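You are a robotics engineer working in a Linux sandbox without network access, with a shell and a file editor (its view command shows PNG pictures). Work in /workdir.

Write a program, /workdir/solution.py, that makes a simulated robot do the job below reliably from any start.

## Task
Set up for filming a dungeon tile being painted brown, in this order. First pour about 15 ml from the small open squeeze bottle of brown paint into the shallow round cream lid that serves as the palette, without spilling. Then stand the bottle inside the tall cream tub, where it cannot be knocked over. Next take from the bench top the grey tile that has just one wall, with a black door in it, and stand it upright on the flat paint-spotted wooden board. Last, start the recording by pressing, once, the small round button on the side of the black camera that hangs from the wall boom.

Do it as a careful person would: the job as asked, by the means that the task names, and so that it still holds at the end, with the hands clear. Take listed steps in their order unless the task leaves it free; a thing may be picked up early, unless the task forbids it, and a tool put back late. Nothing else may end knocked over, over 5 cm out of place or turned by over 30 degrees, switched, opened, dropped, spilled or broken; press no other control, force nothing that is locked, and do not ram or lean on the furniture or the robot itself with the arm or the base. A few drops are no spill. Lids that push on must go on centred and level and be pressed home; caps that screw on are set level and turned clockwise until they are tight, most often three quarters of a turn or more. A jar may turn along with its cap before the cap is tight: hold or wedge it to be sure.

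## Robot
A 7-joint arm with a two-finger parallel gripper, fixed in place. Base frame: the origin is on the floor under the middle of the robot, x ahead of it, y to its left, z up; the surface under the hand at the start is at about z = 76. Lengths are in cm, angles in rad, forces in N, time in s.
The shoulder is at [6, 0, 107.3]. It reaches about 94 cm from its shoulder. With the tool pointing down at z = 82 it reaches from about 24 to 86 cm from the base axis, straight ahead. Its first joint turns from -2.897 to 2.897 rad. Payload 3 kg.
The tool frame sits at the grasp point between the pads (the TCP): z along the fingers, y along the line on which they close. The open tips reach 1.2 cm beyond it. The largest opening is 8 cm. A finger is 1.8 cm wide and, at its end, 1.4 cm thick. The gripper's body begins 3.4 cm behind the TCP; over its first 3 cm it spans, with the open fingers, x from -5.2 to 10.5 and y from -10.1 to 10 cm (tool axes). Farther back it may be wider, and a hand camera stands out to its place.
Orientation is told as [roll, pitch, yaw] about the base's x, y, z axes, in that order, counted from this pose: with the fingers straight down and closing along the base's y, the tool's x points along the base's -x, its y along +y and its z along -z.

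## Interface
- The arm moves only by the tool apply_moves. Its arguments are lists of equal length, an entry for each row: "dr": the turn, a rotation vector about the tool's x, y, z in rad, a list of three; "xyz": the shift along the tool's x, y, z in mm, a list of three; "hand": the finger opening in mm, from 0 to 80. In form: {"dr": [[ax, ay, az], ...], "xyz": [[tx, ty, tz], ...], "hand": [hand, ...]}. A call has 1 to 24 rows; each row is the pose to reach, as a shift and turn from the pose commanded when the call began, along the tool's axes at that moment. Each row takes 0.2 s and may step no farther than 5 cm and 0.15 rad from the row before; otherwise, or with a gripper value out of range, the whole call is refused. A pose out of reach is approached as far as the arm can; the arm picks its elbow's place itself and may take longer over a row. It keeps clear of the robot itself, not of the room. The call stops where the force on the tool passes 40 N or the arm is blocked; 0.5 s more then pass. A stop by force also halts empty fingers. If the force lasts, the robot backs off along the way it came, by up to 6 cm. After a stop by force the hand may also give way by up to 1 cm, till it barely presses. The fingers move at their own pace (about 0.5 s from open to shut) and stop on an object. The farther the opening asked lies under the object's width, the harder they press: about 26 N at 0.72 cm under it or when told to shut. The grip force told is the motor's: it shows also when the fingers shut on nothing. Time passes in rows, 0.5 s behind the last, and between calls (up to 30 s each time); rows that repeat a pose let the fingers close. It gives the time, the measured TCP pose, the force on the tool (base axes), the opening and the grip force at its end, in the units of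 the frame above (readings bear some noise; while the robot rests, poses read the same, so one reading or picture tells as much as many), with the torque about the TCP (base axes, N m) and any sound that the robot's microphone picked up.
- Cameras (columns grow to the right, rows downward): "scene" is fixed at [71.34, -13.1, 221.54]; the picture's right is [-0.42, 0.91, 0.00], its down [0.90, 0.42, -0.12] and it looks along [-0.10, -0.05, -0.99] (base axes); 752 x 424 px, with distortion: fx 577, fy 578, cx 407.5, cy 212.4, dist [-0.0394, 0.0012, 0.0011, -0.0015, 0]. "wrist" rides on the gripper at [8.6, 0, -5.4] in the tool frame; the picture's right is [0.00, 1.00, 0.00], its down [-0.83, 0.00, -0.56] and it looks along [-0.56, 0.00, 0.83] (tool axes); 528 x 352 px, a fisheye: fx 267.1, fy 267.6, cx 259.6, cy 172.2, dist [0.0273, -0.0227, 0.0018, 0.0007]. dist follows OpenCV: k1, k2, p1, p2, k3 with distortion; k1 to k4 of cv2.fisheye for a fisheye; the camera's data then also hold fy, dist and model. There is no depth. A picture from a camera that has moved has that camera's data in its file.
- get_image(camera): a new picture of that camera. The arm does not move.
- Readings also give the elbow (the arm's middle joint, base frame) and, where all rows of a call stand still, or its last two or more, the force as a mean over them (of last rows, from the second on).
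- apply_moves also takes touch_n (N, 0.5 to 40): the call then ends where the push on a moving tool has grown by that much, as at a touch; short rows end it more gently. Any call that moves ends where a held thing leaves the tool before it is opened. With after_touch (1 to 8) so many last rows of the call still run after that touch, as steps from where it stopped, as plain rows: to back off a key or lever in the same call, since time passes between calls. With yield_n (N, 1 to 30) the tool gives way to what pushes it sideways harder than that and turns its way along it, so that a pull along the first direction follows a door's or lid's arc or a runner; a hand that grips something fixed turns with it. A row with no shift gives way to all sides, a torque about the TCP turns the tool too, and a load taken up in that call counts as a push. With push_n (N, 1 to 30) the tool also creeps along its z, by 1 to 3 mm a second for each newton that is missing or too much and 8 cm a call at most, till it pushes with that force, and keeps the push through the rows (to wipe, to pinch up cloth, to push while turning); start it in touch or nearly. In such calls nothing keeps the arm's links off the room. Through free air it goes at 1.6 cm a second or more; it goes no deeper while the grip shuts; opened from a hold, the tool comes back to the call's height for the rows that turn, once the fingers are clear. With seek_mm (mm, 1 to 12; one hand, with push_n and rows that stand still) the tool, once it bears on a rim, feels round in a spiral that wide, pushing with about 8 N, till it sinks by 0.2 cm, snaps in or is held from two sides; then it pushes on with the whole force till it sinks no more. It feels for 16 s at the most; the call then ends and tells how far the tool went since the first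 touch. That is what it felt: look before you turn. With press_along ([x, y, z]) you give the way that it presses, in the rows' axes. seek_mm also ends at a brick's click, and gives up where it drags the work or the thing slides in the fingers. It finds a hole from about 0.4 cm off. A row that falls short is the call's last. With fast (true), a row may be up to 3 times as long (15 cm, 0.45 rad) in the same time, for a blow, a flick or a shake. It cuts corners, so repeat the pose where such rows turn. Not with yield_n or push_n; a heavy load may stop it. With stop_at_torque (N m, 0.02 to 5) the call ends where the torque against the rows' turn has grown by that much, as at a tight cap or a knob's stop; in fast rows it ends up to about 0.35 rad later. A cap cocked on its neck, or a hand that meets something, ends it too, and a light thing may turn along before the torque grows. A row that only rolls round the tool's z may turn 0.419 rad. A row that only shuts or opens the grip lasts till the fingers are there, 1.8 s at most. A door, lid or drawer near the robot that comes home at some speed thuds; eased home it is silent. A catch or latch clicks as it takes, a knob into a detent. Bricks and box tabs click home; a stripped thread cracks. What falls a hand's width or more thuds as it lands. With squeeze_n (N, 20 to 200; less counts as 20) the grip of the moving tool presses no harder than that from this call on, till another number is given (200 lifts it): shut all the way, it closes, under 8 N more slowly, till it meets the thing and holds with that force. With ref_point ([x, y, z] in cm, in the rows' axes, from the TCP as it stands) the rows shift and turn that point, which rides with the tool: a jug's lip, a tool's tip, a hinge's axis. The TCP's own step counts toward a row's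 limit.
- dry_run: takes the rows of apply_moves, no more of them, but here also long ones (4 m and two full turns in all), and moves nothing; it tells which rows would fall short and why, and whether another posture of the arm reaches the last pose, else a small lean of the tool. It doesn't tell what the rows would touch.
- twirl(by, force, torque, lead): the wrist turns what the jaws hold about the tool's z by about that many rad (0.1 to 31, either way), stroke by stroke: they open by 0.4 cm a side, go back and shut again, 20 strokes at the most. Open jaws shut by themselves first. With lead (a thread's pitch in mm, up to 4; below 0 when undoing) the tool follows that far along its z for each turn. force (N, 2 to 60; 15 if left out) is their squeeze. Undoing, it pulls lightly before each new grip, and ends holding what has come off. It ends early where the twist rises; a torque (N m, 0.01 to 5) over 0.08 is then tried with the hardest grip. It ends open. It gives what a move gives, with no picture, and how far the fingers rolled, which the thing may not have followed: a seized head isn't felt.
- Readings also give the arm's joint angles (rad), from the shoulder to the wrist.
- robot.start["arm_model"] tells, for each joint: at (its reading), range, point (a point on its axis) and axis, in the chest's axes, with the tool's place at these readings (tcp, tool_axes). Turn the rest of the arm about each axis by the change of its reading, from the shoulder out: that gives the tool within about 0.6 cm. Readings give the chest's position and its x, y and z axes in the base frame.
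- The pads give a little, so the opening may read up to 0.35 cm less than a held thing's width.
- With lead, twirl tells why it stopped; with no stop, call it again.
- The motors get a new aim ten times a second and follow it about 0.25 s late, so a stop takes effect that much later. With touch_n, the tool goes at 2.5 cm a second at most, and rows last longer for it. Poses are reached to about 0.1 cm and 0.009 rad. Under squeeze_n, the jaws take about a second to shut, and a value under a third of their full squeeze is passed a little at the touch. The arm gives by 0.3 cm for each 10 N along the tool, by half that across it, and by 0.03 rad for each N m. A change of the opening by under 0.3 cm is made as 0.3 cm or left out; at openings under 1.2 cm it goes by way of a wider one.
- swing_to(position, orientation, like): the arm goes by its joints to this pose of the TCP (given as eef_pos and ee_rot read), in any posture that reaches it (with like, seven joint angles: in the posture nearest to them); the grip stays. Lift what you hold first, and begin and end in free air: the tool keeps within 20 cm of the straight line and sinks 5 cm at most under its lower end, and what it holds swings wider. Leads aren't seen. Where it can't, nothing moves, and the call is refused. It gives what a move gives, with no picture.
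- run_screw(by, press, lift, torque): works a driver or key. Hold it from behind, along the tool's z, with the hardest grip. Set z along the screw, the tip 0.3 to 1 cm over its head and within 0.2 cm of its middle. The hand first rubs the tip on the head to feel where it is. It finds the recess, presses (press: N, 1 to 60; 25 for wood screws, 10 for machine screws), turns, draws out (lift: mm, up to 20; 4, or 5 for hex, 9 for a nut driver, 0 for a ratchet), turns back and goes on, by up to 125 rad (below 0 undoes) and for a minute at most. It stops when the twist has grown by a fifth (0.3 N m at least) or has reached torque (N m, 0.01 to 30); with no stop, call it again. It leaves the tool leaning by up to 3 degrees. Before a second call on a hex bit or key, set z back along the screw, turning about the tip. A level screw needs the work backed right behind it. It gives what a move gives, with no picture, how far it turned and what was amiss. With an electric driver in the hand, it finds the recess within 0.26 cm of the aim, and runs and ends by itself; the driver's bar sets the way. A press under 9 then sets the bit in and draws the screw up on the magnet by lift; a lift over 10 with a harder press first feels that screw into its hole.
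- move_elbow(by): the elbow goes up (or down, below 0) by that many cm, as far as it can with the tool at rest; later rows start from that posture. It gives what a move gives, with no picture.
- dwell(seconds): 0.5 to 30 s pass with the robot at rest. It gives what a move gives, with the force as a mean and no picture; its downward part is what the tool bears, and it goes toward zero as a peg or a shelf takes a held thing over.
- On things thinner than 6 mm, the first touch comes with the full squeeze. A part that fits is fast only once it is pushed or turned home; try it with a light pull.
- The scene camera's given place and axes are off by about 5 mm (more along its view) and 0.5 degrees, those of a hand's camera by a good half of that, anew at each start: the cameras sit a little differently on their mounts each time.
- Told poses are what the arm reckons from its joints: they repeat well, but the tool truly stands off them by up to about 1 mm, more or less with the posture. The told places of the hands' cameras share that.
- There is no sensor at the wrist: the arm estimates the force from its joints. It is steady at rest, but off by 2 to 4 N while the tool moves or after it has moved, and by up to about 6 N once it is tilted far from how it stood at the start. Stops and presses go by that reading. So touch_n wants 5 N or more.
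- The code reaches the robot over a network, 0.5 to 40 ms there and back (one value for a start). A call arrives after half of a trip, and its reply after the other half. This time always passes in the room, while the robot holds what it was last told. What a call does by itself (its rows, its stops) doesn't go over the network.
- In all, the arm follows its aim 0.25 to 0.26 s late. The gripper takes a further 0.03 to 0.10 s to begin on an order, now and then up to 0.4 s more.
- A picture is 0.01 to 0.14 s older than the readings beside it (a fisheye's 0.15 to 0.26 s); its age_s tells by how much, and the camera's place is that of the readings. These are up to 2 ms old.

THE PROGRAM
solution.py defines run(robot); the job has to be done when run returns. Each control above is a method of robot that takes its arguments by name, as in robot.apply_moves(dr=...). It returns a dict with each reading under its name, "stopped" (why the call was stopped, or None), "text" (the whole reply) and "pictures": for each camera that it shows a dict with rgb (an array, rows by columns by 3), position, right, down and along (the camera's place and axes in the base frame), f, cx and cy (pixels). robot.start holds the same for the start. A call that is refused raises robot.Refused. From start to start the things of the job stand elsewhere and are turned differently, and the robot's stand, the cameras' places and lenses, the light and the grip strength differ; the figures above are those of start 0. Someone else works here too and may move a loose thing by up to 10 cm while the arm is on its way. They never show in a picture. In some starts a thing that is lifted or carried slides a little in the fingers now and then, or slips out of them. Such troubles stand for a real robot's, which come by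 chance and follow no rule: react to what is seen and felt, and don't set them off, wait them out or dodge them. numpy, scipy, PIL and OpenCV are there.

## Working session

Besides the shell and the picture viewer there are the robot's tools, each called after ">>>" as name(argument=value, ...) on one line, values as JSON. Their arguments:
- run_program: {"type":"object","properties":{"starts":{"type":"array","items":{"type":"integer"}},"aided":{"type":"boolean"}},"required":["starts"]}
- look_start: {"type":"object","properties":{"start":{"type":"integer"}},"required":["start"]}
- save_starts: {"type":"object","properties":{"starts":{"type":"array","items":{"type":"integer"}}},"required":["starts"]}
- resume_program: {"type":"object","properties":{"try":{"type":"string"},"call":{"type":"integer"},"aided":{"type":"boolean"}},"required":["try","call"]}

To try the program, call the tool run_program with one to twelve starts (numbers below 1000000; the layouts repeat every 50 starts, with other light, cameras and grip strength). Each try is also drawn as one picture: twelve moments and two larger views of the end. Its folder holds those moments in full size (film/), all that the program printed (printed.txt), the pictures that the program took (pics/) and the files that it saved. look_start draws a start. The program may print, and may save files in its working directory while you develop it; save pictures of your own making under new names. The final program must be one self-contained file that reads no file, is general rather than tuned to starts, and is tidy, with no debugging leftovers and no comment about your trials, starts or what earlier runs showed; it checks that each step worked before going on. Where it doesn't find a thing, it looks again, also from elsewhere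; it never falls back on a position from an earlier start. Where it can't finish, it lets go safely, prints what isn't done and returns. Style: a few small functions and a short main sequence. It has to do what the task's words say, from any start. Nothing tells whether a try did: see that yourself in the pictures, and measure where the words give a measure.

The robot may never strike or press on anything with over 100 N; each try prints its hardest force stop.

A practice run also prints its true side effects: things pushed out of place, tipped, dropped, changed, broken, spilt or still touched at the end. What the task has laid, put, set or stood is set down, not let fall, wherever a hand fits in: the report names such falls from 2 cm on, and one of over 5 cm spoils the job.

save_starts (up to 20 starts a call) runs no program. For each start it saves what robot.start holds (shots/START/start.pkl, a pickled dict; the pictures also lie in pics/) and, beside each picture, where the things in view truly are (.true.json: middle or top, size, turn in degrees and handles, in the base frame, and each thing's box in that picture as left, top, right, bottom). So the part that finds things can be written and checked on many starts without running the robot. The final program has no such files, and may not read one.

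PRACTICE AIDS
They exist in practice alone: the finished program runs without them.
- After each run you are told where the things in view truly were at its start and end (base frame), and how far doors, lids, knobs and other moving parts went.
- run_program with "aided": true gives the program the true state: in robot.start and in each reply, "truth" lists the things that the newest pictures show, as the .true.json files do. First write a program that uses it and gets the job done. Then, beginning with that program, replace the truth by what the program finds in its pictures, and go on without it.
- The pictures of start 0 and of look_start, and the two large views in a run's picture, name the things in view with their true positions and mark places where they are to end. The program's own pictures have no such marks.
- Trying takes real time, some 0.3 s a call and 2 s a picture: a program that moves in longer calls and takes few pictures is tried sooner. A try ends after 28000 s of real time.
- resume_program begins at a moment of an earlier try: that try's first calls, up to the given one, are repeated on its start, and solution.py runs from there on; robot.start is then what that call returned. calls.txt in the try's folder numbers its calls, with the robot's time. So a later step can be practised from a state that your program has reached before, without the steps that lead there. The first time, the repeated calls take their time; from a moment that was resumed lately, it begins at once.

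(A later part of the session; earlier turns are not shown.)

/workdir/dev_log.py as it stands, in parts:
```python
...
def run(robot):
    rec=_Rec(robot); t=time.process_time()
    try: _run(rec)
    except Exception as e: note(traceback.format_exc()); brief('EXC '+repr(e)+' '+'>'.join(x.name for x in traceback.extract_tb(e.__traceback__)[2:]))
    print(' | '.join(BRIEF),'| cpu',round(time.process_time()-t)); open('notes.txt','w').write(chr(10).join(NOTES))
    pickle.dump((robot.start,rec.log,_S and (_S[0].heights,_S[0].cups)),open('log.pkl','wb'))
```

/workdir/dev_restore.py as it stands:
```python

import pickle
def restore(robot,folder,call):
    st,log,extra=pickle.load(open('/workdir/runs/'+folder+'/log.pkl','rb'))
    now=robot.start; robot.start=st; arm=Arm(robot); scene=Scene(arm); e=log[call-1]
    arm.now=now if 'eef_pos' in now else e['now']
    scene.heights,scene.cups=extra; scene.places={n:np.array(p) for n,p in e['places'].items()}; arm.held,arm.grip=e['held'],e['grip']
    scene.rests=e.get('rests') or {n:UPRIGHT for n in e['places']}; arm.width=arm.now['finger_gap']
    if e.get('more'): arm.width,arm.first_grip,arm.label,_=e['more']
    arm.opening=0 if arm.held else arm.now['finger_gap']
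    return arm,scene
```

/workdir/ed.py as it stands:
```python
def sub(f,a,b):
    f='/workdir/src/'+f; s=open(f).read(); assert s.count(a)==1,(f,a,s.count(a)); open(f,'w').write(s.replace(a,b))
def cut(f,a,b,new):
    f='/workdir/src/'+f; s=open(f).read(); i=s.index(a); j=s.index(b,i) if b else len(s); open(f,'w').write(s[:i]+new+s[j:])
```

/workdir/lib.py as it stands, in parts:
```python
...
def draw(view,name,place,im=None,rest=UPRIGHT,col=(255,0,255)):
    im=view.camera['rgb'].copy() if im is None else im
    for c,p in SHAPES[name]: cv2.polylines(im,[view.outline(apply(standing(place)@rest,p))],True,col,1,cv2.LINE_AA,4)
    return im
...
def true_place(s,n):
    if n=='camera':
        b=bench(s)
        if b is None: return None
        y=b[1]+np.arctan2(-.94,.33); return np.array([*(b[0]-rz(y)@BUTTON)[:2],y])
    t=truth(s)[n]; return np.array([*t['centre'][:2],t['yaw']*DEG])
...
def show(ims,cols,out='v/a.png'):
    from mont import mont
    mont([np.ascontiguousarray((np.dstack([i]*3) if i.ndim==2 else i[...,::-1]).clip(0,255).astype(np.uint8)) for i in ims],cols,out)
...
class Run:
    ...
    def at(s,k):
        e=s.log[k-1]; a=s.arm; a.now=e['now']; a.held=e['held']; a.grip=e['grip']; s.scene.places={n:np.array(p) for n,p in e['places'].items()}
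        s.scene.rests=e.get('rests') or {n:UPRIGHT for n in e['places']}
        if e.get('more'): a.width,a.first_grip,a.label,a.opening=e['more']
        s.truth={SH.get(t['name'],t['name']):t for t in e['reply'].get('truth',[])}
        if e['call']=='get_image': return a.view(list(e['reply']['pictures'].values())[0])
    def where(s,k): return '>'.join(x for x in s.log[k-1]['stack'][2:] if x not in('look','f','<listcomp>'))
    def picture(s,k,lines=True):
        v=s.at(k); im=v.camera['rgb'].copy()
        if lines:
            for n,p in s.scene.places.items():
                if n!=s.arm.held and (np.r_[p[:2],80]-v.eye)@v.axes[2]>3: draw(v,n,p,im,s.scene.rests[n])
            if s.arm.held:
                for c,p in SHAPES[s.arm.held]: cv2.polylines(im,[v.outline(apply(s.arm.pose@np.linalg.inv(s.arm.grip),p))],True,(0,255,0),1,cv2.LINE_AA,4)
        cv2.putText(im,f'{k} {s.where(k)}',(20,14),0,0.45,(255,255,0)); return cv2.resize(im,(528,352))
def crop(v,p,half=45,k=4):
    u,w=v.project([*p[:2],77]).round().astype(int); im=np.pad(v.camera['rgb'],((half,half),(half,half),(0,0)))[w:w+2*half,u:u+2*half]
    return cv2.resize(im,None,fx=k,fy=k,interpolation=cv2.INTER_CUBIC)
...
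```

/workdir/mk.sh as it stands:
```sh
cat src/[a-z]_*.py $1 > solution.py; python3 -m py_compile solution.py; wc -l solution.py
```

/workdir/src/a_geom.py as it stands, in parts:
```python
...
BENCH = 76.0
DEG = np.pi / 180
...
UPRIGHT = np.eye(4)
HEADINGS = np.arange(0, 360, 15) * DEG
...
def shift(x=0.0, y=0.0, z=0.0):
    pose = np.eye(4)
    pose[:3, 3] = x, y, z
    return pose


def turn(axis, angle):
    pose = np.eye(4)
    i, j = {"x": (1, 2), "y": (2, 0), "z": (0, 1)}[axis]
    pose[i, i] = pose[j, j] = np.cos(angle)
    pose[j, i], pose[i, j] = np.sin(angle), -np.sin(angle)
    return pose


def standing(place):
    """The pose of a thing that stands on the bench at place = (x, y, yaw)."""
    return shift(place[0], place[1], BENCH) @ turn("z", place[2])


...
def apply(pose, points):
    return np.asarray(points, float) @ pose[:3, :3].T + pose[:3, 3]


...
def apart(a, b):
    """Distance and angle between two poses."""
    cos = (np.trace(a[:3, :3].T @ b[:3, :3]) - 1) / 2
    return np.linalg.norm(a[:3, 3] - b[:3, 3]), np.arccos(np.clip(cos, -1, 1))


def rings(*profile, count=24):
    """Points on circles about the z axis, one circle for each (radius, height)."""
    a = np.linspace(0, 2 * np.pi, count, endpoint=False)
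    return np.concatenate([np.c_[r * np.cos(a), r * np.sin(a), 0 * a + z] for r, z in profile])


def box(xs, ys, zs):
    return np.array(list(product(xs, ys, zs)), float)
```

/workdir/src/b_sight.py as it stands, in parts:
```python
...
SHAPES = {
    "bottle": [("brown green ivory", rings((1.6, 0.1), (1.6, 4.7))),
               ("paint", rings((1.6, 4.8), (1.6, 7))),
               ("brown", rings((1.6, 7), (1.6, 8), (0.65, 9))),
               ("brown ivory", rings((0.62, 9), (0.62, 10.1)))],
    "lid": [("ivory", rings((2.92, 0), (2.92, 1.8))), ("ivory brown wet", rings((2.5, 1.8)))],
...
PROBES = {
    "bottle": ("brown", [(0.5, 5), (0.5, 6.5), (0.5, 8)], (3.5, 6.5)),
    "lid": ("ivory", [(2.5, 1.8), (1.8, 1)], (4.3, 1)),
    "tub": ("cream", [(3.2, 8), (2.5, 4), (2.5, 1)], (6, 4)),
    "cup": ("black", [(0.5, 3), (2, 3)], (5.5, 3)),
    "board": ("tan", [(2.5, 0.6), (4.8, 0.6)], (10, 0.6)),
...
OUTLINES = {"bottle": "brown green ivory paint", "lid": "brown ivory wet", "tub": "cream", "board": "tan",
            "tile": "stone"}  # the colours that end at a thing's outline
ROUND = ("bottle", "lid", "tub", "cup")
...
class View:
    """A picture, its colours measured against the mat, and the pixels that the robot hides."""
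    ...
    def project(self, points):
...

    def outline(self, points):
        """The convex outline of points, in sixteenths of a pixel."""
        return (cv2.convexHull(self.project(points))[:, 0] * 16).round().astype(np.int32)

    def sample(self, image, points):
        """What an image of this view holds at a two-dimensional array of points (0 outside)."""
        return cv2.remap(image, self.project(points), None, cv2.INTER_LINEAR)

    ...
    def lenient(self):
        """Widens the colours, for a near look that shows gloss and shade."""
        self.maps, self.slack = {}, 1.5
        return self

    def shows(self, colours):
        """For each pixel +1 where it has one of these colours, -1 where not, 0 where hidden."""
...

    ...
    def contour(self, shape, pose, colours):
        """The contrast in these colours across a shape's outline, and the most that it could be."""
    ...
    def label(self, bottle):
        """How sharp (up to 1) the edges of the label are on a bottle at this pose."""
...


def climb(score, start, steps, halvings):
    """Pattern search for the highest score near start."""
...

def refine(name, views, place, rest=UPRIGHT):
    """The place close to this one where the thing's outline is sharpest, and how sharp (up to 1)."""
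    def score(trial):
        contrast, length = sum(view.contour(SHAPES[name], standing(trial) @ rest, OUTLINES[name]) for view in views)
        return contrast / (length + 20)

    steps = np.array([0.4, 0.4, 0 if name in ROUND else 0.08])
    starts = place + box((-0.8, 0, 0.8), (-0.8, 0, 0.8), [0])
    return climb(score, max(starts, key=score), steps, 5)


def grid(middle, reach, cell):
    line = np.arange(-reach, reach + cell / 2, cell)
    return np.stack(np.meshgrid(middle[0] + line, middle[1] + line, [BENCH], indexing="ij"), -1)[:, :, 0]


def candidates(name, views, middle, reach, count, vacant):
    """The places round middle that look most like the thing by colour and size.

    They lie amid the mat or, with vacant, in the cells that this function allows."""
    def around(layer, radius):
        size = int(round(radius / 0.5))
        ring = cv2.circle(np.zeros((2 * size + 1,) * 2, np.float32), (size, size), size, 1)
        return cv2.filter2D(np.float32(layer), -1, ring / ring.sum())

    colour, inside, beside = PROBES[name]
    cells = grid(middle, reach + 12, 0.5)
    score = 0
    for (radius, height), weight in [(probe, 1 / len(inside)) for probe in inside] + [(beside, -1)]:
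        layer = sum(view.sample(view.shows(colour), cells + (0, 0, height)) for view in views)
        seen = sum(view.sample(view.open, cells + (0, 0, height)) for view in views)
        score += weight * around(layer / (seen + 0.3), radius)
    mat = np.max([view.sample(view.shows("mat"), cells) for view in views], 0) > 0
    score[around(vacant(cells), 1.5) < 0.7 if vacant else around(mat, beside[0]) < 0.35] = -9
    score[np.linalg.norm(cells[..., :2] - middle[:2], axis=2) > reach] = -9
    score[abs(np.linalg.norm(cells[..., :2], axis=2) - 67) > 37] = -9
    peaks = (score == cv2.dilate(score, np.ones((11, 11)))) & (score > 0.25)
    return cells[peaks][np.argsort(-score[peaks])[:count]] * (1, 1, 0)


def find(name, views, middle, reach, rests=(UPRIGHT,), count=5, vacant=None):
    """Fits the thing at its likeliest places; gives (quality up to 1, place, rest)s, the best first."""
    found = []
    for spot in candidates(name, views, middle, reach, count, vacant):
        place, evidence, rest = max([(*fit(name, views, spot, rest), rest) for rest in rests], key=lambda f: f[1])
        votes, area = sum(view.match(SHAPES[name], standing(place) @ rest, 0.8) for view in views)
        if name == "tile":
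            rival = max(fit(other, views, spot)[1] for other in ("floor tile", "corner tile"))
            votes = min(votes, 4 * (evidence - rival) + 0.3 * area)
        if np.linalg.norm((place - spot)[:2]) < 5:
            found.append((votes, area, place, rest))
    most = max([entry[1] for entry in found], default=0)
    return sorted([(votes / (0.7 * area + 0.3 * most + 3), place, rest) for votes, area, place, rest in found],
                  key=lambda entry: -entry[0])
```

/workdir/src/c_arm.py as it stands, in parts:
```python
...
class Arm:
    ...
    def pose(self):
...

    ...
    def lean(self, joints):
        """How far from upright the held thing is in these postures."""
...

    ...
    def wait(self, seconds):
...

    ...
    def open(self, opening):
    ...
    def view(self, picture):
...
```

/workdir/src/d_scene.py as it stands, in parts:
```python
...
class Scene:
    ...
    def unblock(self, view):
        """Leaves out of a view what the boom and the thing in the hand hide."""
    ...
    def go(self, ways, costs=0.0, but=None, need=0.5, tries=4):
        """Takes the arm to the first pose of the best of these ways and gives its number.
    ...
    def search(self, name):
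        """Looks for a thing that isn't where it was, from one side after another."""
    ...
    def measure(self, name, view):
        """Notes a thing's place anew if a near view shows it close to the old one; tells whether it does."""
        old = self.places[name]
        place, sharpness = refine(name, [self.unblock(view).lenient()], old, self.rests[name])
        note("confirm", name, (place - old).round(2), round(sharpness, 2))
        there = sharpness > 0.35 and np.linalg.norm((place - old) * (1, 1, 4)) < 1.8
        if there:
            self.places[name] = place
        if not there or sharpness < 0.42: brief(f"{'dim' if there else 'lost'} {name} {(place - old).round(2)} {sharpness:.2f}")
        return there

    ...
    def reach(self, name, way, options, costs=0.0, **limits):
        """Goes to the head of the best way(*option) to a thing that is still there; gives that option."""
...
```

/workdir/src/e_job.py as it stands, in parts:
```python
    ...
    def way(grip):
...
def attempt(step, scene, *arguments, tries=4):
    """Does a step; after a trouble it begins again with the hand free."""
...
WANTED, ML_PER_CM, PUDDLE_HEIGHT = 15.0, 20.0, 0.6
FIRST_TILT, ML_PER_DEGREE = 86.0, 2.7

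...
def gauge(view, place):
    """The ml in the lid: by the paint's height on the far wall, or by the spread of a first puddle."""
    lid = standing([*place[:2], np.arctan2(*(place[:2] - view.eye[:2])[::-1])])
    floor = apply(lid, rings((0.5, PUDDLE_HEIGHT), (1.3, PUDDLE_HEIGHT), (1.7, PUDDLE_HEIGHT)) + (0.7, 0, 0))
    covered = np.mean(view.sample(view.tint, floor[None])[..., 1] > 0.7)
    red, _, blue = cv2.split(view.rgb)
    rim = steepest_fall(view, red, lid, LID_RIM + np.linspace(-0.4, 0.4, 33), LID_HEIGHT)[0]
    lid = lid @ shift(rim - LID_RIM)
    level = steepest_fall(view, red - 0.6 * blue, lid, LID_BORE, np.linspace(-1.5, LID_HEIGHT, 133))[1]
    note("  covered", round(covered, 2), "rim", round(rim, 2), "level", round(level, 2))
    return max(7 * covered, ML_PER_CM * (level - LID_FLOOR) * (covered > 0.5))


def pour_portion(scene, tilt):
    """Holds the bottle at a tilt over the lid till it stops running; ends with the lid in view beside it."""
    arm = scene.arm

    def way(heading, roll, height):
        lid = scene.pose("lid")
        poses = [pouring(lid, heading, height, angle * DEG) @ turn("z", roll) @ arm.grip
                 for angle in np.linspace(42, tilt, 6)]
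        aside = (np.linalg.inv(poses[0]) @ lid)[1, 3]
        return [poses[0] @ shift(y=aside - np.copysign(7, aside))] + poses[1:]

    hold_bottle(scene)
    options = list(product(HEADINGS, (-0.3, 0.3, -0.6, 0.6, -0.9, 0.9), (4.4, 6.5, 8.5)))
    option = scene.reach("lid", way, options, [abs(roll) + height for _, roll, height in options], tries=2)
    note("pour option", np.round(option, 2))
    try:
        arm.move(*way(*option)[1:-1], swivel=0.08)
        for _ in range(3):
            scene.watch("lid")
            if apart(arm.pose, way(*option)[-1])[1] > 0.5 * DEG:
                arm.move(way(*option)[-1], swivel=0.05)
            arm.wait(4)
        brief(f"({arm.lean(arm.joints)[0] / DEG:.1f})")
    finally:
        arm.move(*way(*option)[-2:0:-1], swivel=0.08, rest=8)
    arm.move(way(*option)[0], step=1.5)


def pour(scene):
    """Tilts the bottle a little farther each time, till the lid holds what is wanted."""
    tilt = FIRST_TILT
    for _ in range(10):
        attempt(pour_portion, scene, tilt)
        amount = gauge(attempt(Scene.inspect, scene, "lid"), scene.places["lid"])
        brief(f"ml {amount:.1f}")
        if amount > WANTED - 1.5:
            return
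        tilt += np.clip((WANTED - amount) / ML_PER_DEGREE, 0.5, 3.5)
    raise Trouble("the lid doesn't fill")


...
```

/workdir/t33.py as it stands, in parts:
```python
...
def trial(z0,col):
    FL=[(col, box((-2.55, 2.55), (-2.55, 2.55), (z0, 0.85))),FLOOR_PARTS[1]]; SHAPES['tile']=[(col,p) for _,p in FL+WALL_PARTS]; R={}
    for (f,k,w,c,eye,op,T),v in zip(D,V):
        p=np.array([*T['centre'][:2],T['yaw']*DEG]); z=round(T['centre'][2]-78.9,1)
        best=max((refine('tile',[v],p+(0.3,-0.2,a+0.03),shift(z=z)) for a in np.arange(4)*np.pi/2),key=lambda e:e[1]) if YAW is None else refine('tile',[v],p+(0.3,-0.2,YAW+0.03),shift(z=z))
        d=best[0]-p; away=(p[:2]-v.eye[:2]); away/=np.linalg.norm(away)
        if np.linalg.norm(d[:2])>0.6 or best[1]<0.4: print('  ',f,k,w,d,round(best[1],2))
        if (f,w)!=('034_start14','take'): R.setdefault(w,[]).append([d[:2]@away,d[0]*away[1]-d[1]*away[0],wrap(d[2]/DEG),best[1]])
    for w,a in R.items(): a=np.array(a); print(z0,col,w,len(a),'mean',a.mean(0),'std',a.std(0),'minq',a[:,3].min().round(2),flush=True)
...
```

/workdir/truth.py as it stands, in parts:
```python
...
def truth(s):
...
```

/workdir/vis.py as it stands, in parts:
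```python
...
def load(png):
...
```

View /workdir/v/a.png

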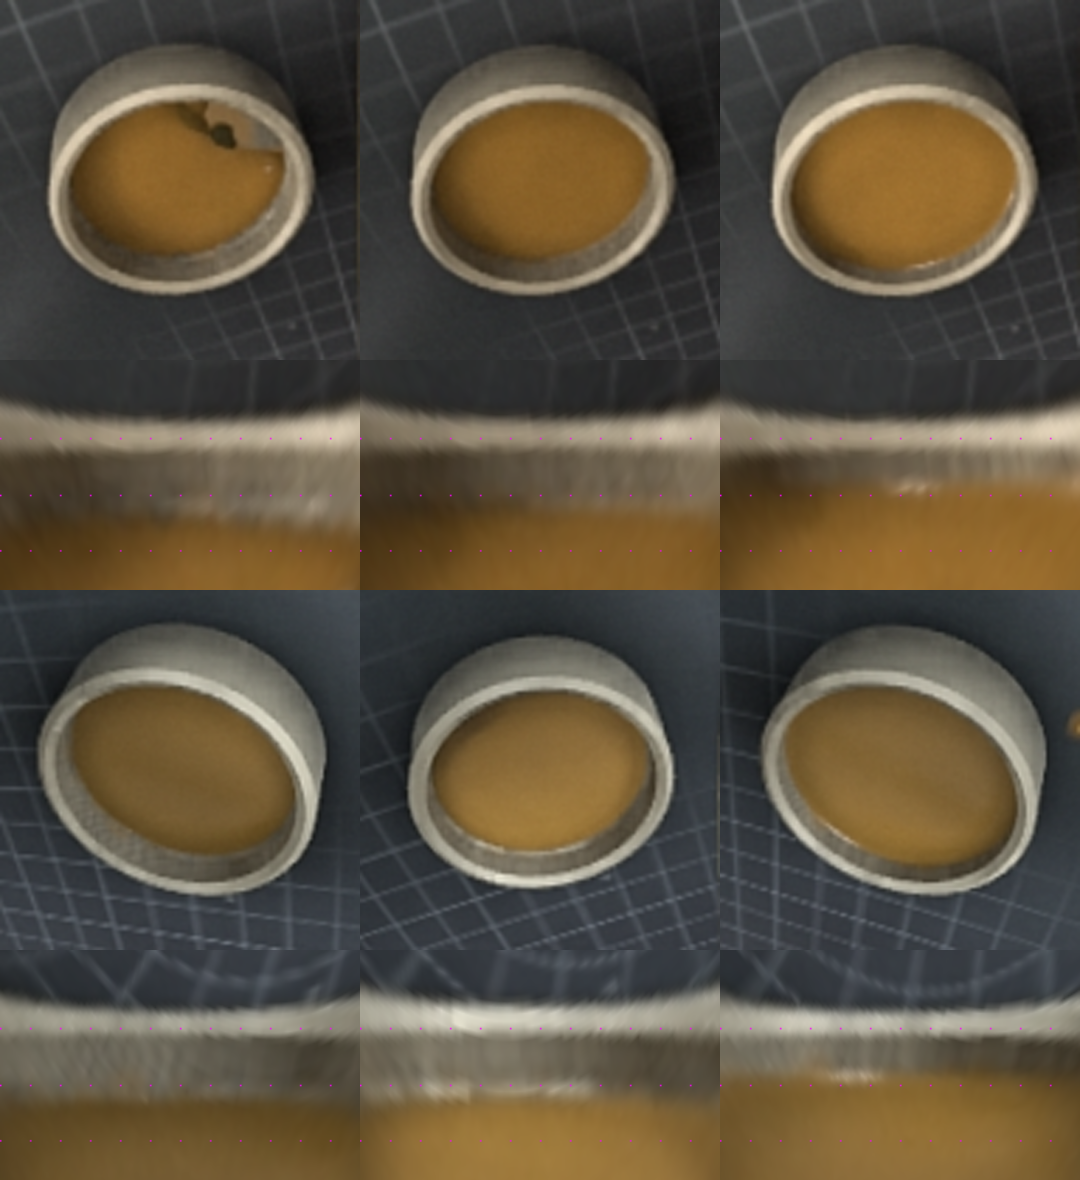

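```bash
cd /workdir && export OMP_NUM_THREADS=1 OPENBLAS_NUM_THREADS=1; cat > t43.py <<'EOF'
from lib import *
import re
for f in sorted(os.listdir('runs')):
    if f[:3]<sys.argv[1] or not os.path.exists(f'runs/{f}/log.pkl'): continue
    r=Run(f); ml=re.findall(r'^ml ([\d.]+)',open(f'runs/{f}/notes.txt').read(),re.M); T=[]; top=(0,0,0); inside=False
    for k,e in enumerate(r.log,1):
        w=r.where(k)
        if 'pour_portion' in w and e['held'] and e['call']=='dwell':
            r.at(k); t=r.truth.get('bottle',{}).get('tilt',0); inside=True
        if 'pour_portion' in w and e['held'] and e['call']=='get_image':
            r.at(k); t=r.truth.get('bottle',{}).get('tilt',0); top=max(top,(t,round(float(r.arm.lean(r.arm.joints)[0]/DEG),1),round(r.arm.pose[2,1],1)))
        if inside and w.endswith('inspect'): T.append(top); top=(0,0,0); inside=False
    print(f,' '.join(f'{t[0]}/{t[1]}/{t[2]}:{m}' for t,m in zip(T,ml)))
EOF
python3 t43.py 032
```

```text
032_start1 
032_start2 
032_start4 
032_start5 
032_start6 
032_start7 
033_start1 
033_start10 
033_start11 
033_start12 
033_start13 
033_start2 
033_start8 
033_start9 
034_start11 86/86.2/-0.8:10.5 88/87.8/-0.8:16.2
034_start13 86/86.2/-0.8:10.6 88/87.5/-0.8:14.3
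034_start14 86/86.0/0.6:10.4 88/87.8/0.6:15.6
034_start15 85/85.6/0.6:8.4 90/88.4/0.6:16.7
034_start16 85/85.9/-0.6:7.0 88/89.3/-0.6:14.5
034_start8 94/86.1/0.8:22.7
035_start13 85/86.1/-0.8:9.5 87/88.2/-0.8:14.0
035_start17 84/86.0/0.6:7.0 87/89.2/0.6:10.2 89/91.0/0.6:18.8
035_start18 85/86.1/-0.8:9.5 87/87.9/-0.8:13.6
035_start19 87/86.1/-0.8:11.4 87/87.5/0.6:12.5 89/88.2/-0.8:18.2
035_start2 86/86.1/0.8:9.3 88/87.9/0.8:15.3
035_start8 85/86.1/0.3:7.0 88/88.6/0.6:14.7
```

```bash
cd /workdir && export OMP_NUM_THREADS=1 OPENBLAS_NUM_THREADS=1; cat > t44.py <<'EOF'
from lib import *
np.set_printoptions(precision=2,suppress=True,linewidth=220)
D=[]
for f in sorted(os.listdir('runs')):
    if f[:3]<'032' or not os.path.exists(f'runs/{f}/log.pkl'): continue
    r=Run(f); n=0
    for k in r.pics:
        w=r.where(k)
        if 'hold_bottle' in w and (w.endswith('take>reach>confirm') or w.endswith('take>confirm')) and n<2:
            v=r.at(k); T=r.truth.get('bottle'); n+=1
            if T: r.scene.unblock(v); D.append((f,k,w.split('>')[-2],v.camera,v.eye,v.open>0,T,r.arm.pose))
pickle.dump(D,open('v/bottles.pkl','wb')); R=[]
for f,k,w,c,eye,op,T,P in D:
    v=View(c); v.eye=eye; v.open=np.float32(op); v.lenient(); p=np.array([*T['centre'][:2],0])
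    q,s=refine('bottle',[v],p+(0.3,-0.2,0)); d=q-p; away=(p[:2]-v.eye[:2]); away/=np.linalg.norm(away)
    u,x=v.project(T['centre']).astype(int); im=draw(v,'bottle',q); cr=lambda im:np.pad(im,((130,130),(130,130),(0,0)))[x:x+260,u+65:u+195]
    R.append((d[:2]@away,d[0]*away[1]-d[1]*away[0],s,w,f,cr(im),cr(np.dstack([127+127*v.shows(OUTLINES['bottle'])]*3))))
for w in('reach','take'): a=np.array([x[:3] for x in R if x[3]==w]); print(w,len(a),a.mean(0),a.std(0),a.min(0),a.max(0))
R.sort(key=lambda x:-abs(x[0])); print([(x[4],x[3],round(x[0],2),round(x[2],2)) for x in R[:10]])
show([im for x in R[:10] for im in x[5:]],10)
EOF
python3 t44.py
```

```text
reach 12 [-0.25 -0.05  0.61] [0.3  0.12 0.08] [-0.71 -0.27  0.52] [0.49 0.15 0.75]
take 12 [ 0.05 -0.1   0.41] [0.67 0.09 0.11] [-0.64 -0.25  0.21] [1.4  0.04 0.52]
[('034_start14', 'take', np.float64(1.4), np.float32(0.21)), ('034_start13', 'take', np.float64(1.11), np.float32(0.26)), ('035_start13', 'take', np.float64(0.91), np.float32(0.26)), ('035_start17', 'reach', np.float64(-0.71), np.float32(0.52)), ('035_start18', 'take', np.float64(-0.64), np.float32(0.42)), ('034_start15', 'take', np.float64(-0.61), np.float32(0.42)), ('035_start8', 'reach', np.float64(-0.58), np.float32(0.75)), ('035_start19', 'reach', np.float64(0.49), np.float32(0.58)), ('034_start8', 'reach', np.float64(-0.49), np.float32(0.75)), ('035_start19', 'take', np.float64(-0.48), np.float32(0.44))]
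```

View /workdir/v/a.png

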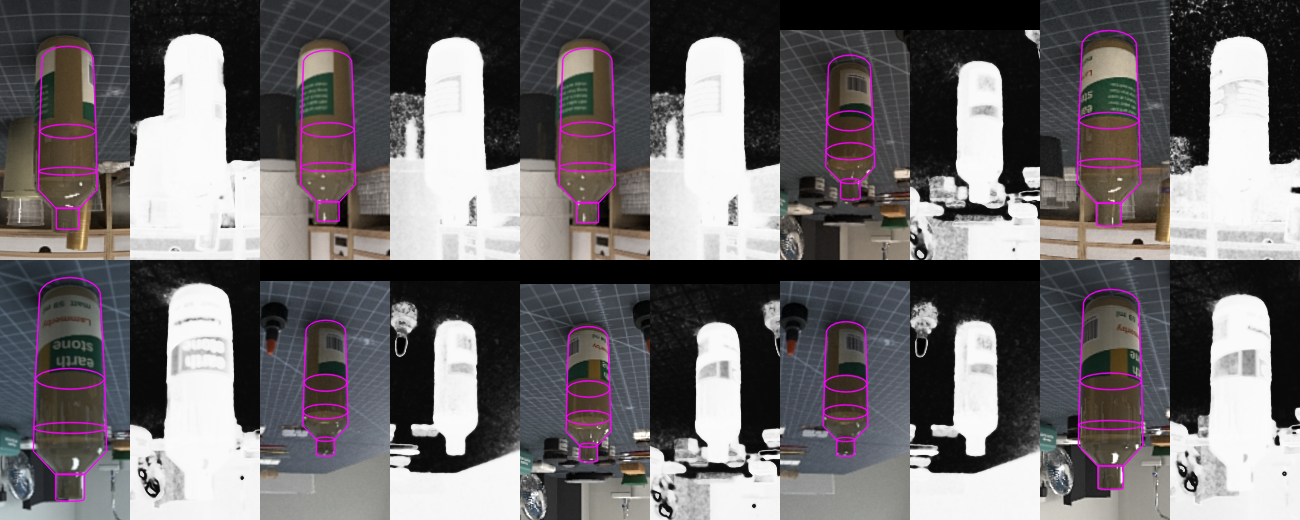

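```bash
cd /workdir && export OMP_NUM_THREADS=1 OPENBLAS_NUM_THREADS=1; python3 - <<'EOF'
from ed import *
cut('b_sight.py','def refine(','def grid(','''def refine(name, view, place, rest=UPRIGHT):
    """The place close to this one where the thing's edges are sharpest, and how sharp (up to 1)."""
    def score(step):
        trial = place + sight @ step
        contrast, length = view.contour(SHAPES[name], standing(trial) @ rest, OUTLINES[name])
        if name == "bottle":
            return 0.6 * contrast / (length + 20) + 0.4 * view.label(standing([*trial[:2], view.bearing(place)]))
        return contrast / (length + 20)

    sight = turn("z", view.bearing(place))[:3, :3]
    start = max(box((-1, -0.5, 0, 0.5, 1), (-0.8, -0.4, 0, 0.4, 0.8), [0]), key=score)
    step, sharpness = climb(score, start, [0.3, 0.2, 0 if name in ROUND else 0.08], 4)
    return place + sight @ step, sharpness


''')
sub('b_sight.py','''    def outline(self, points):''','''    def bearing(self, place):
        """The heading from the camera to a place."""
        return np.arctan2(place[1] - self.eye[1], place[0] - self.eye[0])

    def outline(self, points):''')
sub('d_scene.py','refine(name, [self.unblock(view).lenient()], old','refine(name, self.unblock(view).lenient(), old')
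sub('e_job.py','np.arctan2(*(place[:2] - view.eye[:2])[::-1])','view.bearing(place)')
sub('e_job.py','FIRST_TILT, ML_PER_DEGREE = 86.0, 2.7','FIRST_TILT, ML_PER_DEGREE = 86.0, 3.3')
sub('e_job.py','''        tilt += np.clip((WANTED - amount) / ML_PER_DEGREE, 0.5, 3.5)''','''        tilt += min((WANTED - 0.3 - amount) / ML_PER_DEGREE, 2.0 if amount > 2 else 3.0)''')
sub('e_job.py','for _ in range(10):\n        attempt(pour_portion','for _ in range(14):\n        attempt(pour_portion')
sub('e_job.py','''    option = scene.reach("lid", way, options, [abs(roll) + height for _, roll, height in options], tries=2)
''','''    moves = [apart(arm.pose, way(*option)[0])[1] > 0.1 for option in options]  # the same way pours alike
    option = scene.reach("lid", way, options, np.abs(options) @ (0, 1, 1) + 3 * np.array(moves), tries=2)
''')
EOF
sed -i "s/refine('bottle',\[v\],/refine('bottle',v,/" t44.py; sed -i "s/refine('tile',\[v\],/refine('tile',v,/g" t33.py; python3 t44.py; python3 t33.py "[(0.4,'stone')]" np.pi/2
```

```text
reach 12 [-0.17 -0.05  0.58] [0.2  0.11 0.07] [-0.51 -0.27  0.46] [0.11 0.15 0.71]
take 12 [-0.09 -0.07  0.5 ] [0.21 0.12 0.06] [-0.43 -0.25  0.41] [0.27 0.09 0.62]
[('034_start8', 'reach', np.float64(-0.51), np.float64(0.62)), ('035_start8', 'reach', np.float64(-0.51), np.float64(0.6)), ('035_start8', 'take', np.float64(-0.43), np.float64(0.49)), ('034_start8', 'take', np.float64(-0.43), np.float64(0.49)), ('034_start13', 'reach', np.float64(-0.35), np.float64(0.54)), ('035_start2', 'reach', np.float64(-0.3), np.float64(0.46)), ('034_start14', 'take', np.float64(0.27), np.float64(0.41)), ('035_start17', 'take', np.float64(0.22), np.float64(0.5)), ('035_start13', 'reach', np.float64(-0.2), np.float64(0.52)), ('035_start13', 'take', np.float64(-0.19), np.float64(0.45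))]
   033_start1 64 reach [ 0.56 -0.23  1.57] 0.6
   034_start14 74 take [-0.35  0.95  1.6 ] 0.27
   034_start14 87 reach [-0.17  0.58  1.56] 0.56
   034_start8 65 reach [ 0.6  -0.18  1.56] 0.61
0.4 stone reach 21 mean [-0.26 -0.01 89.92  0.6 ] std [0.21 0.15 0.74 0.03] minq 0.53
0.4 stone take 19 mean [-0.09 -0.02 90.33  0.52] std [0.19 0.1  0.9  0.04] minq 0.45
0.4 stone move_tile 5 mean [-0.03 -0.05 88.85  0.57] std [0.11 0.08 1.54 0.04] minq 0.5
```

```bash
cd /workdir && export OMP_NUM_THREADS=1 OPENBLAS_NUM_THREADS=1; cat > t45.py <<'EOF'
from lib import *
np.set_printoptions(precision=2,suppress=True,linewidth=220)
for s,(mid,L) in pickle.load(open(f'v/s{sys.argv[1]}.pkl','rb')).items():
    views=[]
    for c,eye,op in L: v=View(c); v.eye=eye; v.open=np.float32(op); views.append(v)
    out=[]
    for n in ('bottle','lid','tub','board'):
        F=find(n,views,mid,70); t=true_place(s,n); o=[f for f in F if np.linalg.norm((f[1]-t)[:2])>3]; g=[f for f in F if np.linalg.norm((f[1]-t)[:2])<=3]
        who=lambda p:[m for m in ('bottle','lid','tub','board') if np.linalg.norm((true_place(s,m)-p)[:2])<5] or p[:2].round().astype(int).tolist()
        out.append(f"{n} {g[0][0] if g else -1:.2f}/{o[0][0] if o else 0:.2f}"+(f" {who(o[0][1])}" if o and o[0][0]>0.6*g[0][0] else ''))
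    print(s,' | '.join(out),flush=True)
EOF
python3 t45.py 0 > o1.txt & python3 t45.py 1 > o2.txt; wait; cat o1.txt o2.txt
```

```text
0 bottle 0.58/0.20 | lid 0.77/0.14 | tub 0.75/0.41 | board 0.83/-0.72
2 bottle 0.46/0.30 [80, 8] | lid 0.74/0.45 ['tub'] | tub 0.64/-0.65 | board 0.80/0.57 [79, 0]
4 bottle 0.53/0.13 | lid 0.79/0.25 | tub 0.77/0.52 [-2, 46] | board 0.82/0.00
6 bottle 0.51/0.21 | lid 0.69/0.03 | tub 0.73/0.17 | board 0.80/-0.67
8 bottle 0.43/0.22 | lid 0.78/0.45 | tub 0.67/0.54 [5, 33] | board 0.81/0.00
10 bottle 0.50/0.20 | lid 0.74/0.47 ['tub'] | tub 0.77/0.19 | board 0.80/-0.77
12 bottle 0.51/0.30 | lid 0.66/0.39 | tub 0.73/0.41 | board 0.82/0.41
14 bottle 0.55/0.11 | lid 0.69/0.42 ['tub'] | tub 0.76/0.07 | board 0.81/-0.76
16 bottle 0.44/0.25 | lid 0.69/0.38 | tub 0.76/0.49 [5, 41] | board 0.79/0.00
20 bottle 0.48/0.23 | lid 0.67/0.29 | tub 0.67/0.40 | board 0.80/0.39
24 bottle 0.42/0.25 | lid 0.69/0.28 | tub 0.68/0.32 | board 0.78/-0.49
1 bottle 0.51/0.17 | lid 0.69/0.32 | tub 0.71/-0.71 | board 0.81/0.00
3 bottle 0.54/0.18 | lid 0.78/0.46 | tub 0.79/0.46 | board 0.82/-0.73
5 bottle 0.56/0.33 | lid 0.80/0.40 | tub 0.63/0.32 | board 0.83/0.00
7 bottle 0.51/0.11 | lid 0.76/0.10 | tub 0.61/-0.65 | board 0.83/-0.61
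9 bottle 0.51/0.17 | lid 0.68/0.18 | tub 0.76/0.00 | board 0.80/0.00
11 bottle 0.55/0.21 | lid 0.77/0.00 | tub 0.78/0.18 | board 0.81/-0.80
13 bottle 0.53/0.24 | lid 0.75/0.43 | tub 0.74/0.37 | board 0.83/-0.42
15 bottle 0.51/0.40 [81, 8] | lid 0.75/0.50 ['tub'] | tub 0.71/0.49 [-3, 39] | board 0.82/0.40
27 bottle 0.44/0.38 ['tub'] | lid 0.70/0.45 ['tub'] | tub 0.66/0.43 [35, 0] | board 0.79/0.47
```

```bash
cd /workdir && export OMP_NUM_THREADS=1 OPENBLAS_NUM_THREADS=1; cat > t46.py <<'EOF'
from lib import *
np.set_printoptions(precision=2,suppress=True,linewidth=220)
R={}
FALSE={2:[('bottle',80,8),('board',79,0)],4:[('tub',-2,46)],8:[('tub',5,33)],16:[('tub',5,41),('tile',50,85)],15:[('bottle',81,8),('tub',-3,39)],27:[('tub',35,0)],20:[('tile',94,11)],24:[('tile',64,22),('tile',28,98)],5:[('tile',80,66)]}
for i in '01':
  for s,(mid,L) in pickle.load(open(f'v/s{i}.pkl','rb')).items():
    views=[]
    for c,eye,op in L: v=View(c); v.eye=eye; v.open=np.float32(op); views.append(v)
    def share(n,p): return (np.max([v.sample(v.shows('mat'),(rings((PROBES[n][2][0],0),count=60)+(*p[:2],BENCH))[None]) for v in views],0)>0).mean()
    for n in ('bottle','lid','tub','board','tile'): R.setdefault(n,[]).append(share(n,true_place(s,n)))
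    for n,*p in FALSE.get(s,[]): print(s,n,p,round(share(n,p),2))
for n in R: print(n,np.sort(R[n])[:8])
EOF
python3 t46.py
```

```text
2 bottle [80, 8] 0.47
2 board [79, 0] 0.25
4 tub [-2, 46] 0.0
8 tub [5, 33] 0.1
16 tub [5, 41] 0.2
16 tile [50, 85] 1.0
20 tile [94, 11] 0.83
24 tile [64, 22] 0.97
24 tile [28, 98] 1.0
5 tile [80, 66] 0.75
15 bottle [81, 8] 0.43
15 tub [-3, 39] 0.0
27 tub [35, 0] 0.0
bottle [0.88 0.92 0.95 0.95 0.95 0.97 1.   1.  ]
lid [0.73 0.87 0.98 1.   1.   1.   1.   1.  ]
tub [0.8  0.82 0.82 0.85 0.85 0.87 0.88 0.9 ]
board [0.73 0.77 0.77 0.78 0.8  0.82 0.98 1.  ]
tile [0.93 1.   1.   1.   1.   1.   1.   1.  ]
```

```bash
cd /workdir && export OMP_NUM_THREADS=1 OPENBLAS_NUM_THREADS=1; python3 - <<'EOF'
from ed import *
B='b_sight.py'
cut(B,"def candidates","    def around",'''def candidates(name, views, middle, reach, count, footing, radius):
    """The places round middle that look most like the thing by colour and size, and have footing round them."""
''')
sub(B,'''    for (radius, height), weight in [(probe, 1 / len(inside)) for probe in inside] + [(beside, -1)]:''','''    for (ring, height), weight in [(probe, 1 / len(inside)) for probe in inside] + [(beside, -1)]:''')
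cut(B,"        score += weight * around","    score[np.linalg.norm(cells",'''        score += weight * around(layer / (seen + 0.3), ring)
    score[around(footing(cells), radius) < 0.4] = -9
''')
cut(B,"def find(","        place, evidence",'''def find(name, views, middle, reach, rests=(UPRIGHT,), count=5, vacant=None):
    """Fits the thing at its likeliest places; gives (quality up to 1, place, rest)s, the best first.

    The places have mat round them or, with vacant, lie where this function allows."""
    def on_mat(points):
        return np.max([view.sample(view.shows("mat"), points) for view in views], 0) > 0

    found, (footing, radius) = [], (vacant, 1.5) if vacant else (on_mat, PROBES[name][2][0])
    for spot in candidates(name, views, middle, reach, count, footing, radius):
''')
sub(B,'''        if np.linalg.norm((place - spot)[:2]) < 5:
            found.append((votes, area, place, rest))
''','''        share = footing(apply(standing(place), rings((radius, 0)))[None]).mean()
        if share > 0.3 and np.linalg.norm((place - spot)[:2]) < 6:
            found.append((votes * min(1, share / 0.7), area, place, rest))
''')
EOF
python3 t45.py 0 > o1.txt & python3 t45.py 1 > o2.txt; wait; cat o1.txt o2.txt | grep "\[\|-1.00"
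for s in 2 13 17 19; do python3 -c "
from lib import *
r=Run('035_start$s'); print($s,[(k,r.where(k)[-20:]) for k in r.pics if 'move_tile' in r.where(k)])"; done
```

```text
10 bottle 0.55/0.18 | lid 0.74/0.47 ['tub'] | tub 0.71/-0.52 | board 0.80/-0.77
14 bottle 0.55/0.08 | lid 0.69/0.42 ['tub'] | tub 0.76/-0.67 | board 0.81/-0.76
15 bottle 0.51/0.26 | lid 0.75/0.50 ['tub'] | tub 0.73/-0.67 | board 0.82/0.19
27 bottle 0.44/0.29 ['tub'] | lid 0.70/0.45 ['tub'] | tub 0.66/-0.63 | board 0.81/-0.71
2 [(78, 'e>take>reach>confirm'), (80, 've_tile>take>confirm'), (85, 'e_tile>reach>confirm'), (87, 'empt>move_tile>watch'), (93, 'pt>move_tile>inspect'), (94, 'pt>move_tile>inspect')]
13 [(74, 'e>take>reach>confirm'), (76, 've_tile>take>confirm'), (81, 'e_tile>reach>confirm'), (83, 'empt>move_tile>watch'), (89, 'pt>move_tile>inspect'), (90, 'pt>move_tile>inspect')]
17 [(84, 'e>take>reach>confirm'), (86, 've_tile>take>confirm'), (91, 'e_tile>reach>confirm'), (93, 'empt>move_tile>watch'), (99, 'pt>move_tile>inspect'), (100, 'pt>move_tile>inspect')]
19 [(92, 'e>take>reach>confirm'), (94, 've_tile>take>confirm'), (100, 'e_tile>reach>confirm'), (102, 'empt>move_tile>watch'), (108, 'pt>move_tile>inspect'), (109, 'pt>move_tile>inspect')]
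```

```bash
cd /workdir && sed -i 's/pickle.dump((robot.start,rec.log/pickle.dump((rec.start,rec.log/' dev_log.py && cat > ex12.py <<'EOF'

def run(robot):
    folder,call,axis,ang,dx,dy,z=eval(open('/workdir/which.txt').read())
    arm,scene=restore(robot,folder,call)
    ways=[[shift(dx,dy,z)@scene.pose('board')@turn('z',h)@shift(z=3)@turn(axis,ang*DEG)@shift(z=-3)@arm.grip] for h in HEADINGS]
    scene.go(ways)
    arm.open(8); arm.wait(1)
    scene.places['tile'][:2]=arm.pose[:2,3]
    scene.search('tile')
    attempt(move_tile,scene)
EOF
echo "'035_start17',91,'y',60,-3,12,6" > which.txt; sh mk.sh "dev_restore.py ex12.py dev_log.py"
```

```text
1321 solution.py
```

>>> resume_program(try="035_start17", call=91, aided=true)

```text
start 17: the program ran to its end; ended at 245 s after 35 calls; force stops 0; side effects: none; picture: runs/036_start17/film.png
truly, at the start (base frame, cm): earth stone paint bottle middle [60.1, 53.1, 81.1], turned -99.0 degrees; palette lid middle [64.4, 13.1, 76.9], turned 67.0 degrees; cream mixing tub middle [78.3, 38.5, 80.0], turned 23.0 degrees; single doorway tile middle [32.3, 45.2, 78.9], turned 75.0 degrees; drying board middle [51.7, 27.6, 76.3], turned -124.0 degrees; overhead camera middle [69.7, 14.6, 102.7], turned to -35.0 degrees (shut -35.0, open 35.0)
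truly, at the end (base frame, cm): earth stone paint bottle middle [78.4, 38.2, 81.5], turned 157.0 degrees; palette lid middle [64.4, 13.1, 76.9], turned 67.0 degrees; cream mixing tub middle [78.3, 38.5, 80.0], turned 23.0 degrees; single doorway tile middle [51.9, 27.3, 79.5], turned 25.0 degrees; drying board middle [51.9, 27.5, 76.3], turned -124.0 degrees; earth stone paint bottle cap middle [60.1, 46.0, 77.9], turned -45.0 degrees; overhead camera middle [69.7, 14.6, 102.7], turned to -35.0 degrees (shut -35.0, open 35.0); corner doorway tile middle [78.3, 15.8, 78.9], turned -155.0 degrees; rinse water cup middle [85.3, 30.7, 81.0], turned -45.0 degrees; fine paint brush middle [84.7, 5.5, 76.3], turned 131.0 degrees; grey floor tile middle [31.1, 65.1, 76.4], turned -40.0 degrees; used paper towel middle [73.2, -6.0, 76.4], its own corners [[77.0, 3.4, 76.9], [63.4, -6.5, 76.0], [69.6, -15.4, 76.4], [83.0, -5.5, 76.3]], 100% lying open
truly, parts that move: overhead camera turns from -35 (shut) to 35 (open) degrees: -35 at the start, -35 to -35 on the way, -35 at the end; camera boom turns from -12 (shut) to 75 (open) degrees: -12 at the start, -12 to -12 on the way, -12 at the end
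found tile [48.5 37.7 76. ] up [0. 0. 1.] | cpu 17
```

```bash
cd /workdir && echo "'035_start17',91,'y',88,-3,12,10" > which.txt
```

```text
(no output)
```

>>> resume_program(try="035_start17", call=91, aided=true)

```text
start 17: the program ran to its end; ended at 250 s after 41 calls; force stops 0; side effects: none; picture: runs/037_start17/film.png
truly, at the start (base frame, cm): earth stone paint bottle middle [60.1, 53.1, 81.1], turned -99.0 degrees; palette lid middle [64.4, 13.1, 76.9], turned 67.0 degrees; cream mixing tub middle [78.3, 38.5, 80.0], turned 23.0 degrees; single doorway tile middle [32.3, 45.2, 78.9], turned 75.0 degrees; drying board middle [51.7, 27.6, 76.3], turned -124.0 degrees; overhead camera middle [69.7, 14.6, 102.7], turned to -35.0 degrees (shut -35.0, open 35.0)
truly, at the end (base frame, cm): earth stone paint bottle middle [78.4, 38.2, 81.5], turned 157.0 degrees; palette lid middle [64.4, 13.1, 76.9], turned 67.0 degrees; cream mixing tub middle [78.3, 38.5, 80.0], turned 23.0 degrees; single doorway tile middle [51.6, 27.3, 79.5], turned 100.0 degrees; drying board middle [51.8, 27.5, 76.3], turned -124.0 degrees; earth stone paint bottle cap middle [60.1, 46.0, 77.9], turned -45.0 degrees; overhead camera middle [69.7, 14.6, 102.7], turned to -35.0 degrees (shut -35.0, open 35.0); corner doorway tile middle [78.3, 15.8, 78.9], turned -155.0 degrees; rinse water cup middle [85.3, 30.7, 81.0], turned -45.0 degrees; fine paint brush middle [84.7, 5.5, 76.3], turned 131.0 degrees; used paper towel middle [73.2, -6.0, 76.4], its own corners [[77.0, 3.4, 76.9], [63.4, -6.5, 76.0], [69.6, -15.4, 76.4], [83.0, -5.5, 76.3]], 100% lying open
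truly, parts that move: overhead camera turns from -35 (shut) to 35 (open) degrees: -35 at the start, -35 to -35 on the way, -35 at the end
SOUND 4 open thud | found tile [46.9 39.  78.6] up [-1.  0.  0.] | cpu 15
```

```bash
cd /workdir && export OMP_NUM_THREADS=1; python3 -c "
from lib import *
r=Run('037_start17'); ks=[k for k in r.pics if r.log[k-1]['reply']['pictures'].get('wrist') is not None]
show([r.picture(k) for k in ks[1:7]],3)"; cat runs/037_start17/notes.txt; echo "'035_start17',91,'x',85,-2,5,9" > which.txt
```

```text
SOUND 4 open thud
MOVED single doorway tile [51.6 27.8 88.6]->[45.5 41.4 78.5] tilt 90 call 9
found tile [46.9 39.  78.6] up [-1.  0.  0.]
confirm tile [0. 0. 0.] 0.65
confirm tile [0. 0. 0.] 0.53
inhand 32 [ 0.12 -0.01  0.17  0.23]
confirm board [ 0.39 -0.53 -0.04] 0.74
inhand 34 [ 0.11 -0.02  0.06  0.21]
confirm board [-0.31 -0.03  0.02] 0.68
STOP 36 set_down stopped in row 12: the force on the tool changed by as much as was asked; t
down True [-0.01  0.06  0.28] [-0.7, 0.6, 1.0]
MOVED single doorway tile [52.  27.3 85.4]->[51.6 27.3 79.5] tilt 0 call 40
confirm tile [-0.71 -0.14 -0.02] 0.54
confirm board [-0.24  0.05  0.  ] 0.56
```

View /workdir/v/a.png

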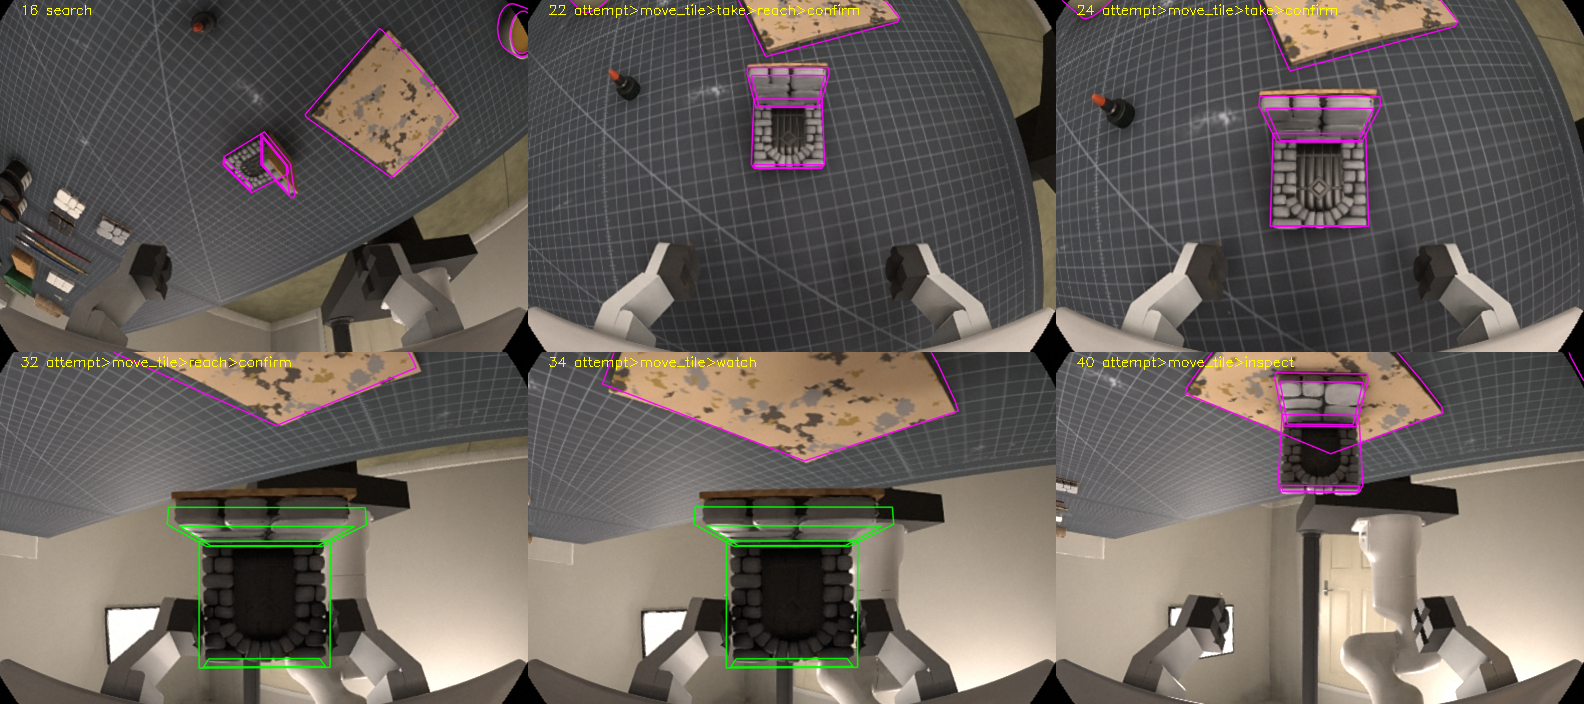

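>>> resume_program(try="035_start17", call=91, aided=true)

```text
start 17: the program ran to its end; ended at 276 s after 38 calls; force stops 0; side effects: doorway tile tipped; doorway tile was dropped, not set down; single doorway tile was let fall 10 cm into its place; picture: runs/038_start17/film.png
truly, at the start (base frame, cm): earth stone paint bottle middle [60.1, 53.1, 81.1], turned -99.0 degrees; palette lid middle [64.4, 13.1, 76.9], turned 67.0 degrees; cream mixing tub middle [78.3, 38.5, 80.0], turned 23.0 degrees; single doorway tile middle [32.3, 45.2, 78.9], turned 75.0 degrees; drying board middle [51.7, 27.6, 76.3], turned -124.0 degrees; overhead camera middle [69.7, 14.6, 102.7], turned to -35.0 degrees (shut -35.0, open 35.0)
truly, at the end (base frame, cm): earth stone paint bottle middle [78.4, 38.2, 81.5], turned 157.0 degrees; palette lid middle [64.4, 13.1, 76.9], turned 67.0 degrees; cream mixing tub middle [78.3, 38.5, 80.0], turned 23.0 degrees; single doorway tile middle [49.8, 40.9, 76.7], turned -81.0 degrees; drying board middle [51.7, 27.6, 76.3], turned -124.0 degrees; overhead camera middle [69.7, 14.6, 102.7], turned to -35.0 degrees (shut -35.0, open 35.0)
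truly, parts that move: overhead camera turns from -35 (shut) to 35 (open) degrees: -35 at the start, -35 to -35 on the way, -35 at the end
EXC Trouble("the tile isn't to be found") search | cpu 72
```

```bash
cd /workdir && export OMP_NUM_THREADS=1; python3 -c "
from lib import *
r=Run('038_start17'); ks=[k for k in r.pics if r.log[k-1]['reply']['pictures'].get('wrist') is not None]
show([crop(r.at(k),(49.8,40.9),60,3) for k in ks[:4]],4); print(r.truth['tile'])"
```

```text
{'name': 'single doorway tile', 'centre': [49.8, 40.9, 76.7], 'size': [5.1, 5.1, 5.9], 'yaw': -81.0, 'tilt': 129, 'foot_top_z': [72.9, 80.5]}
```

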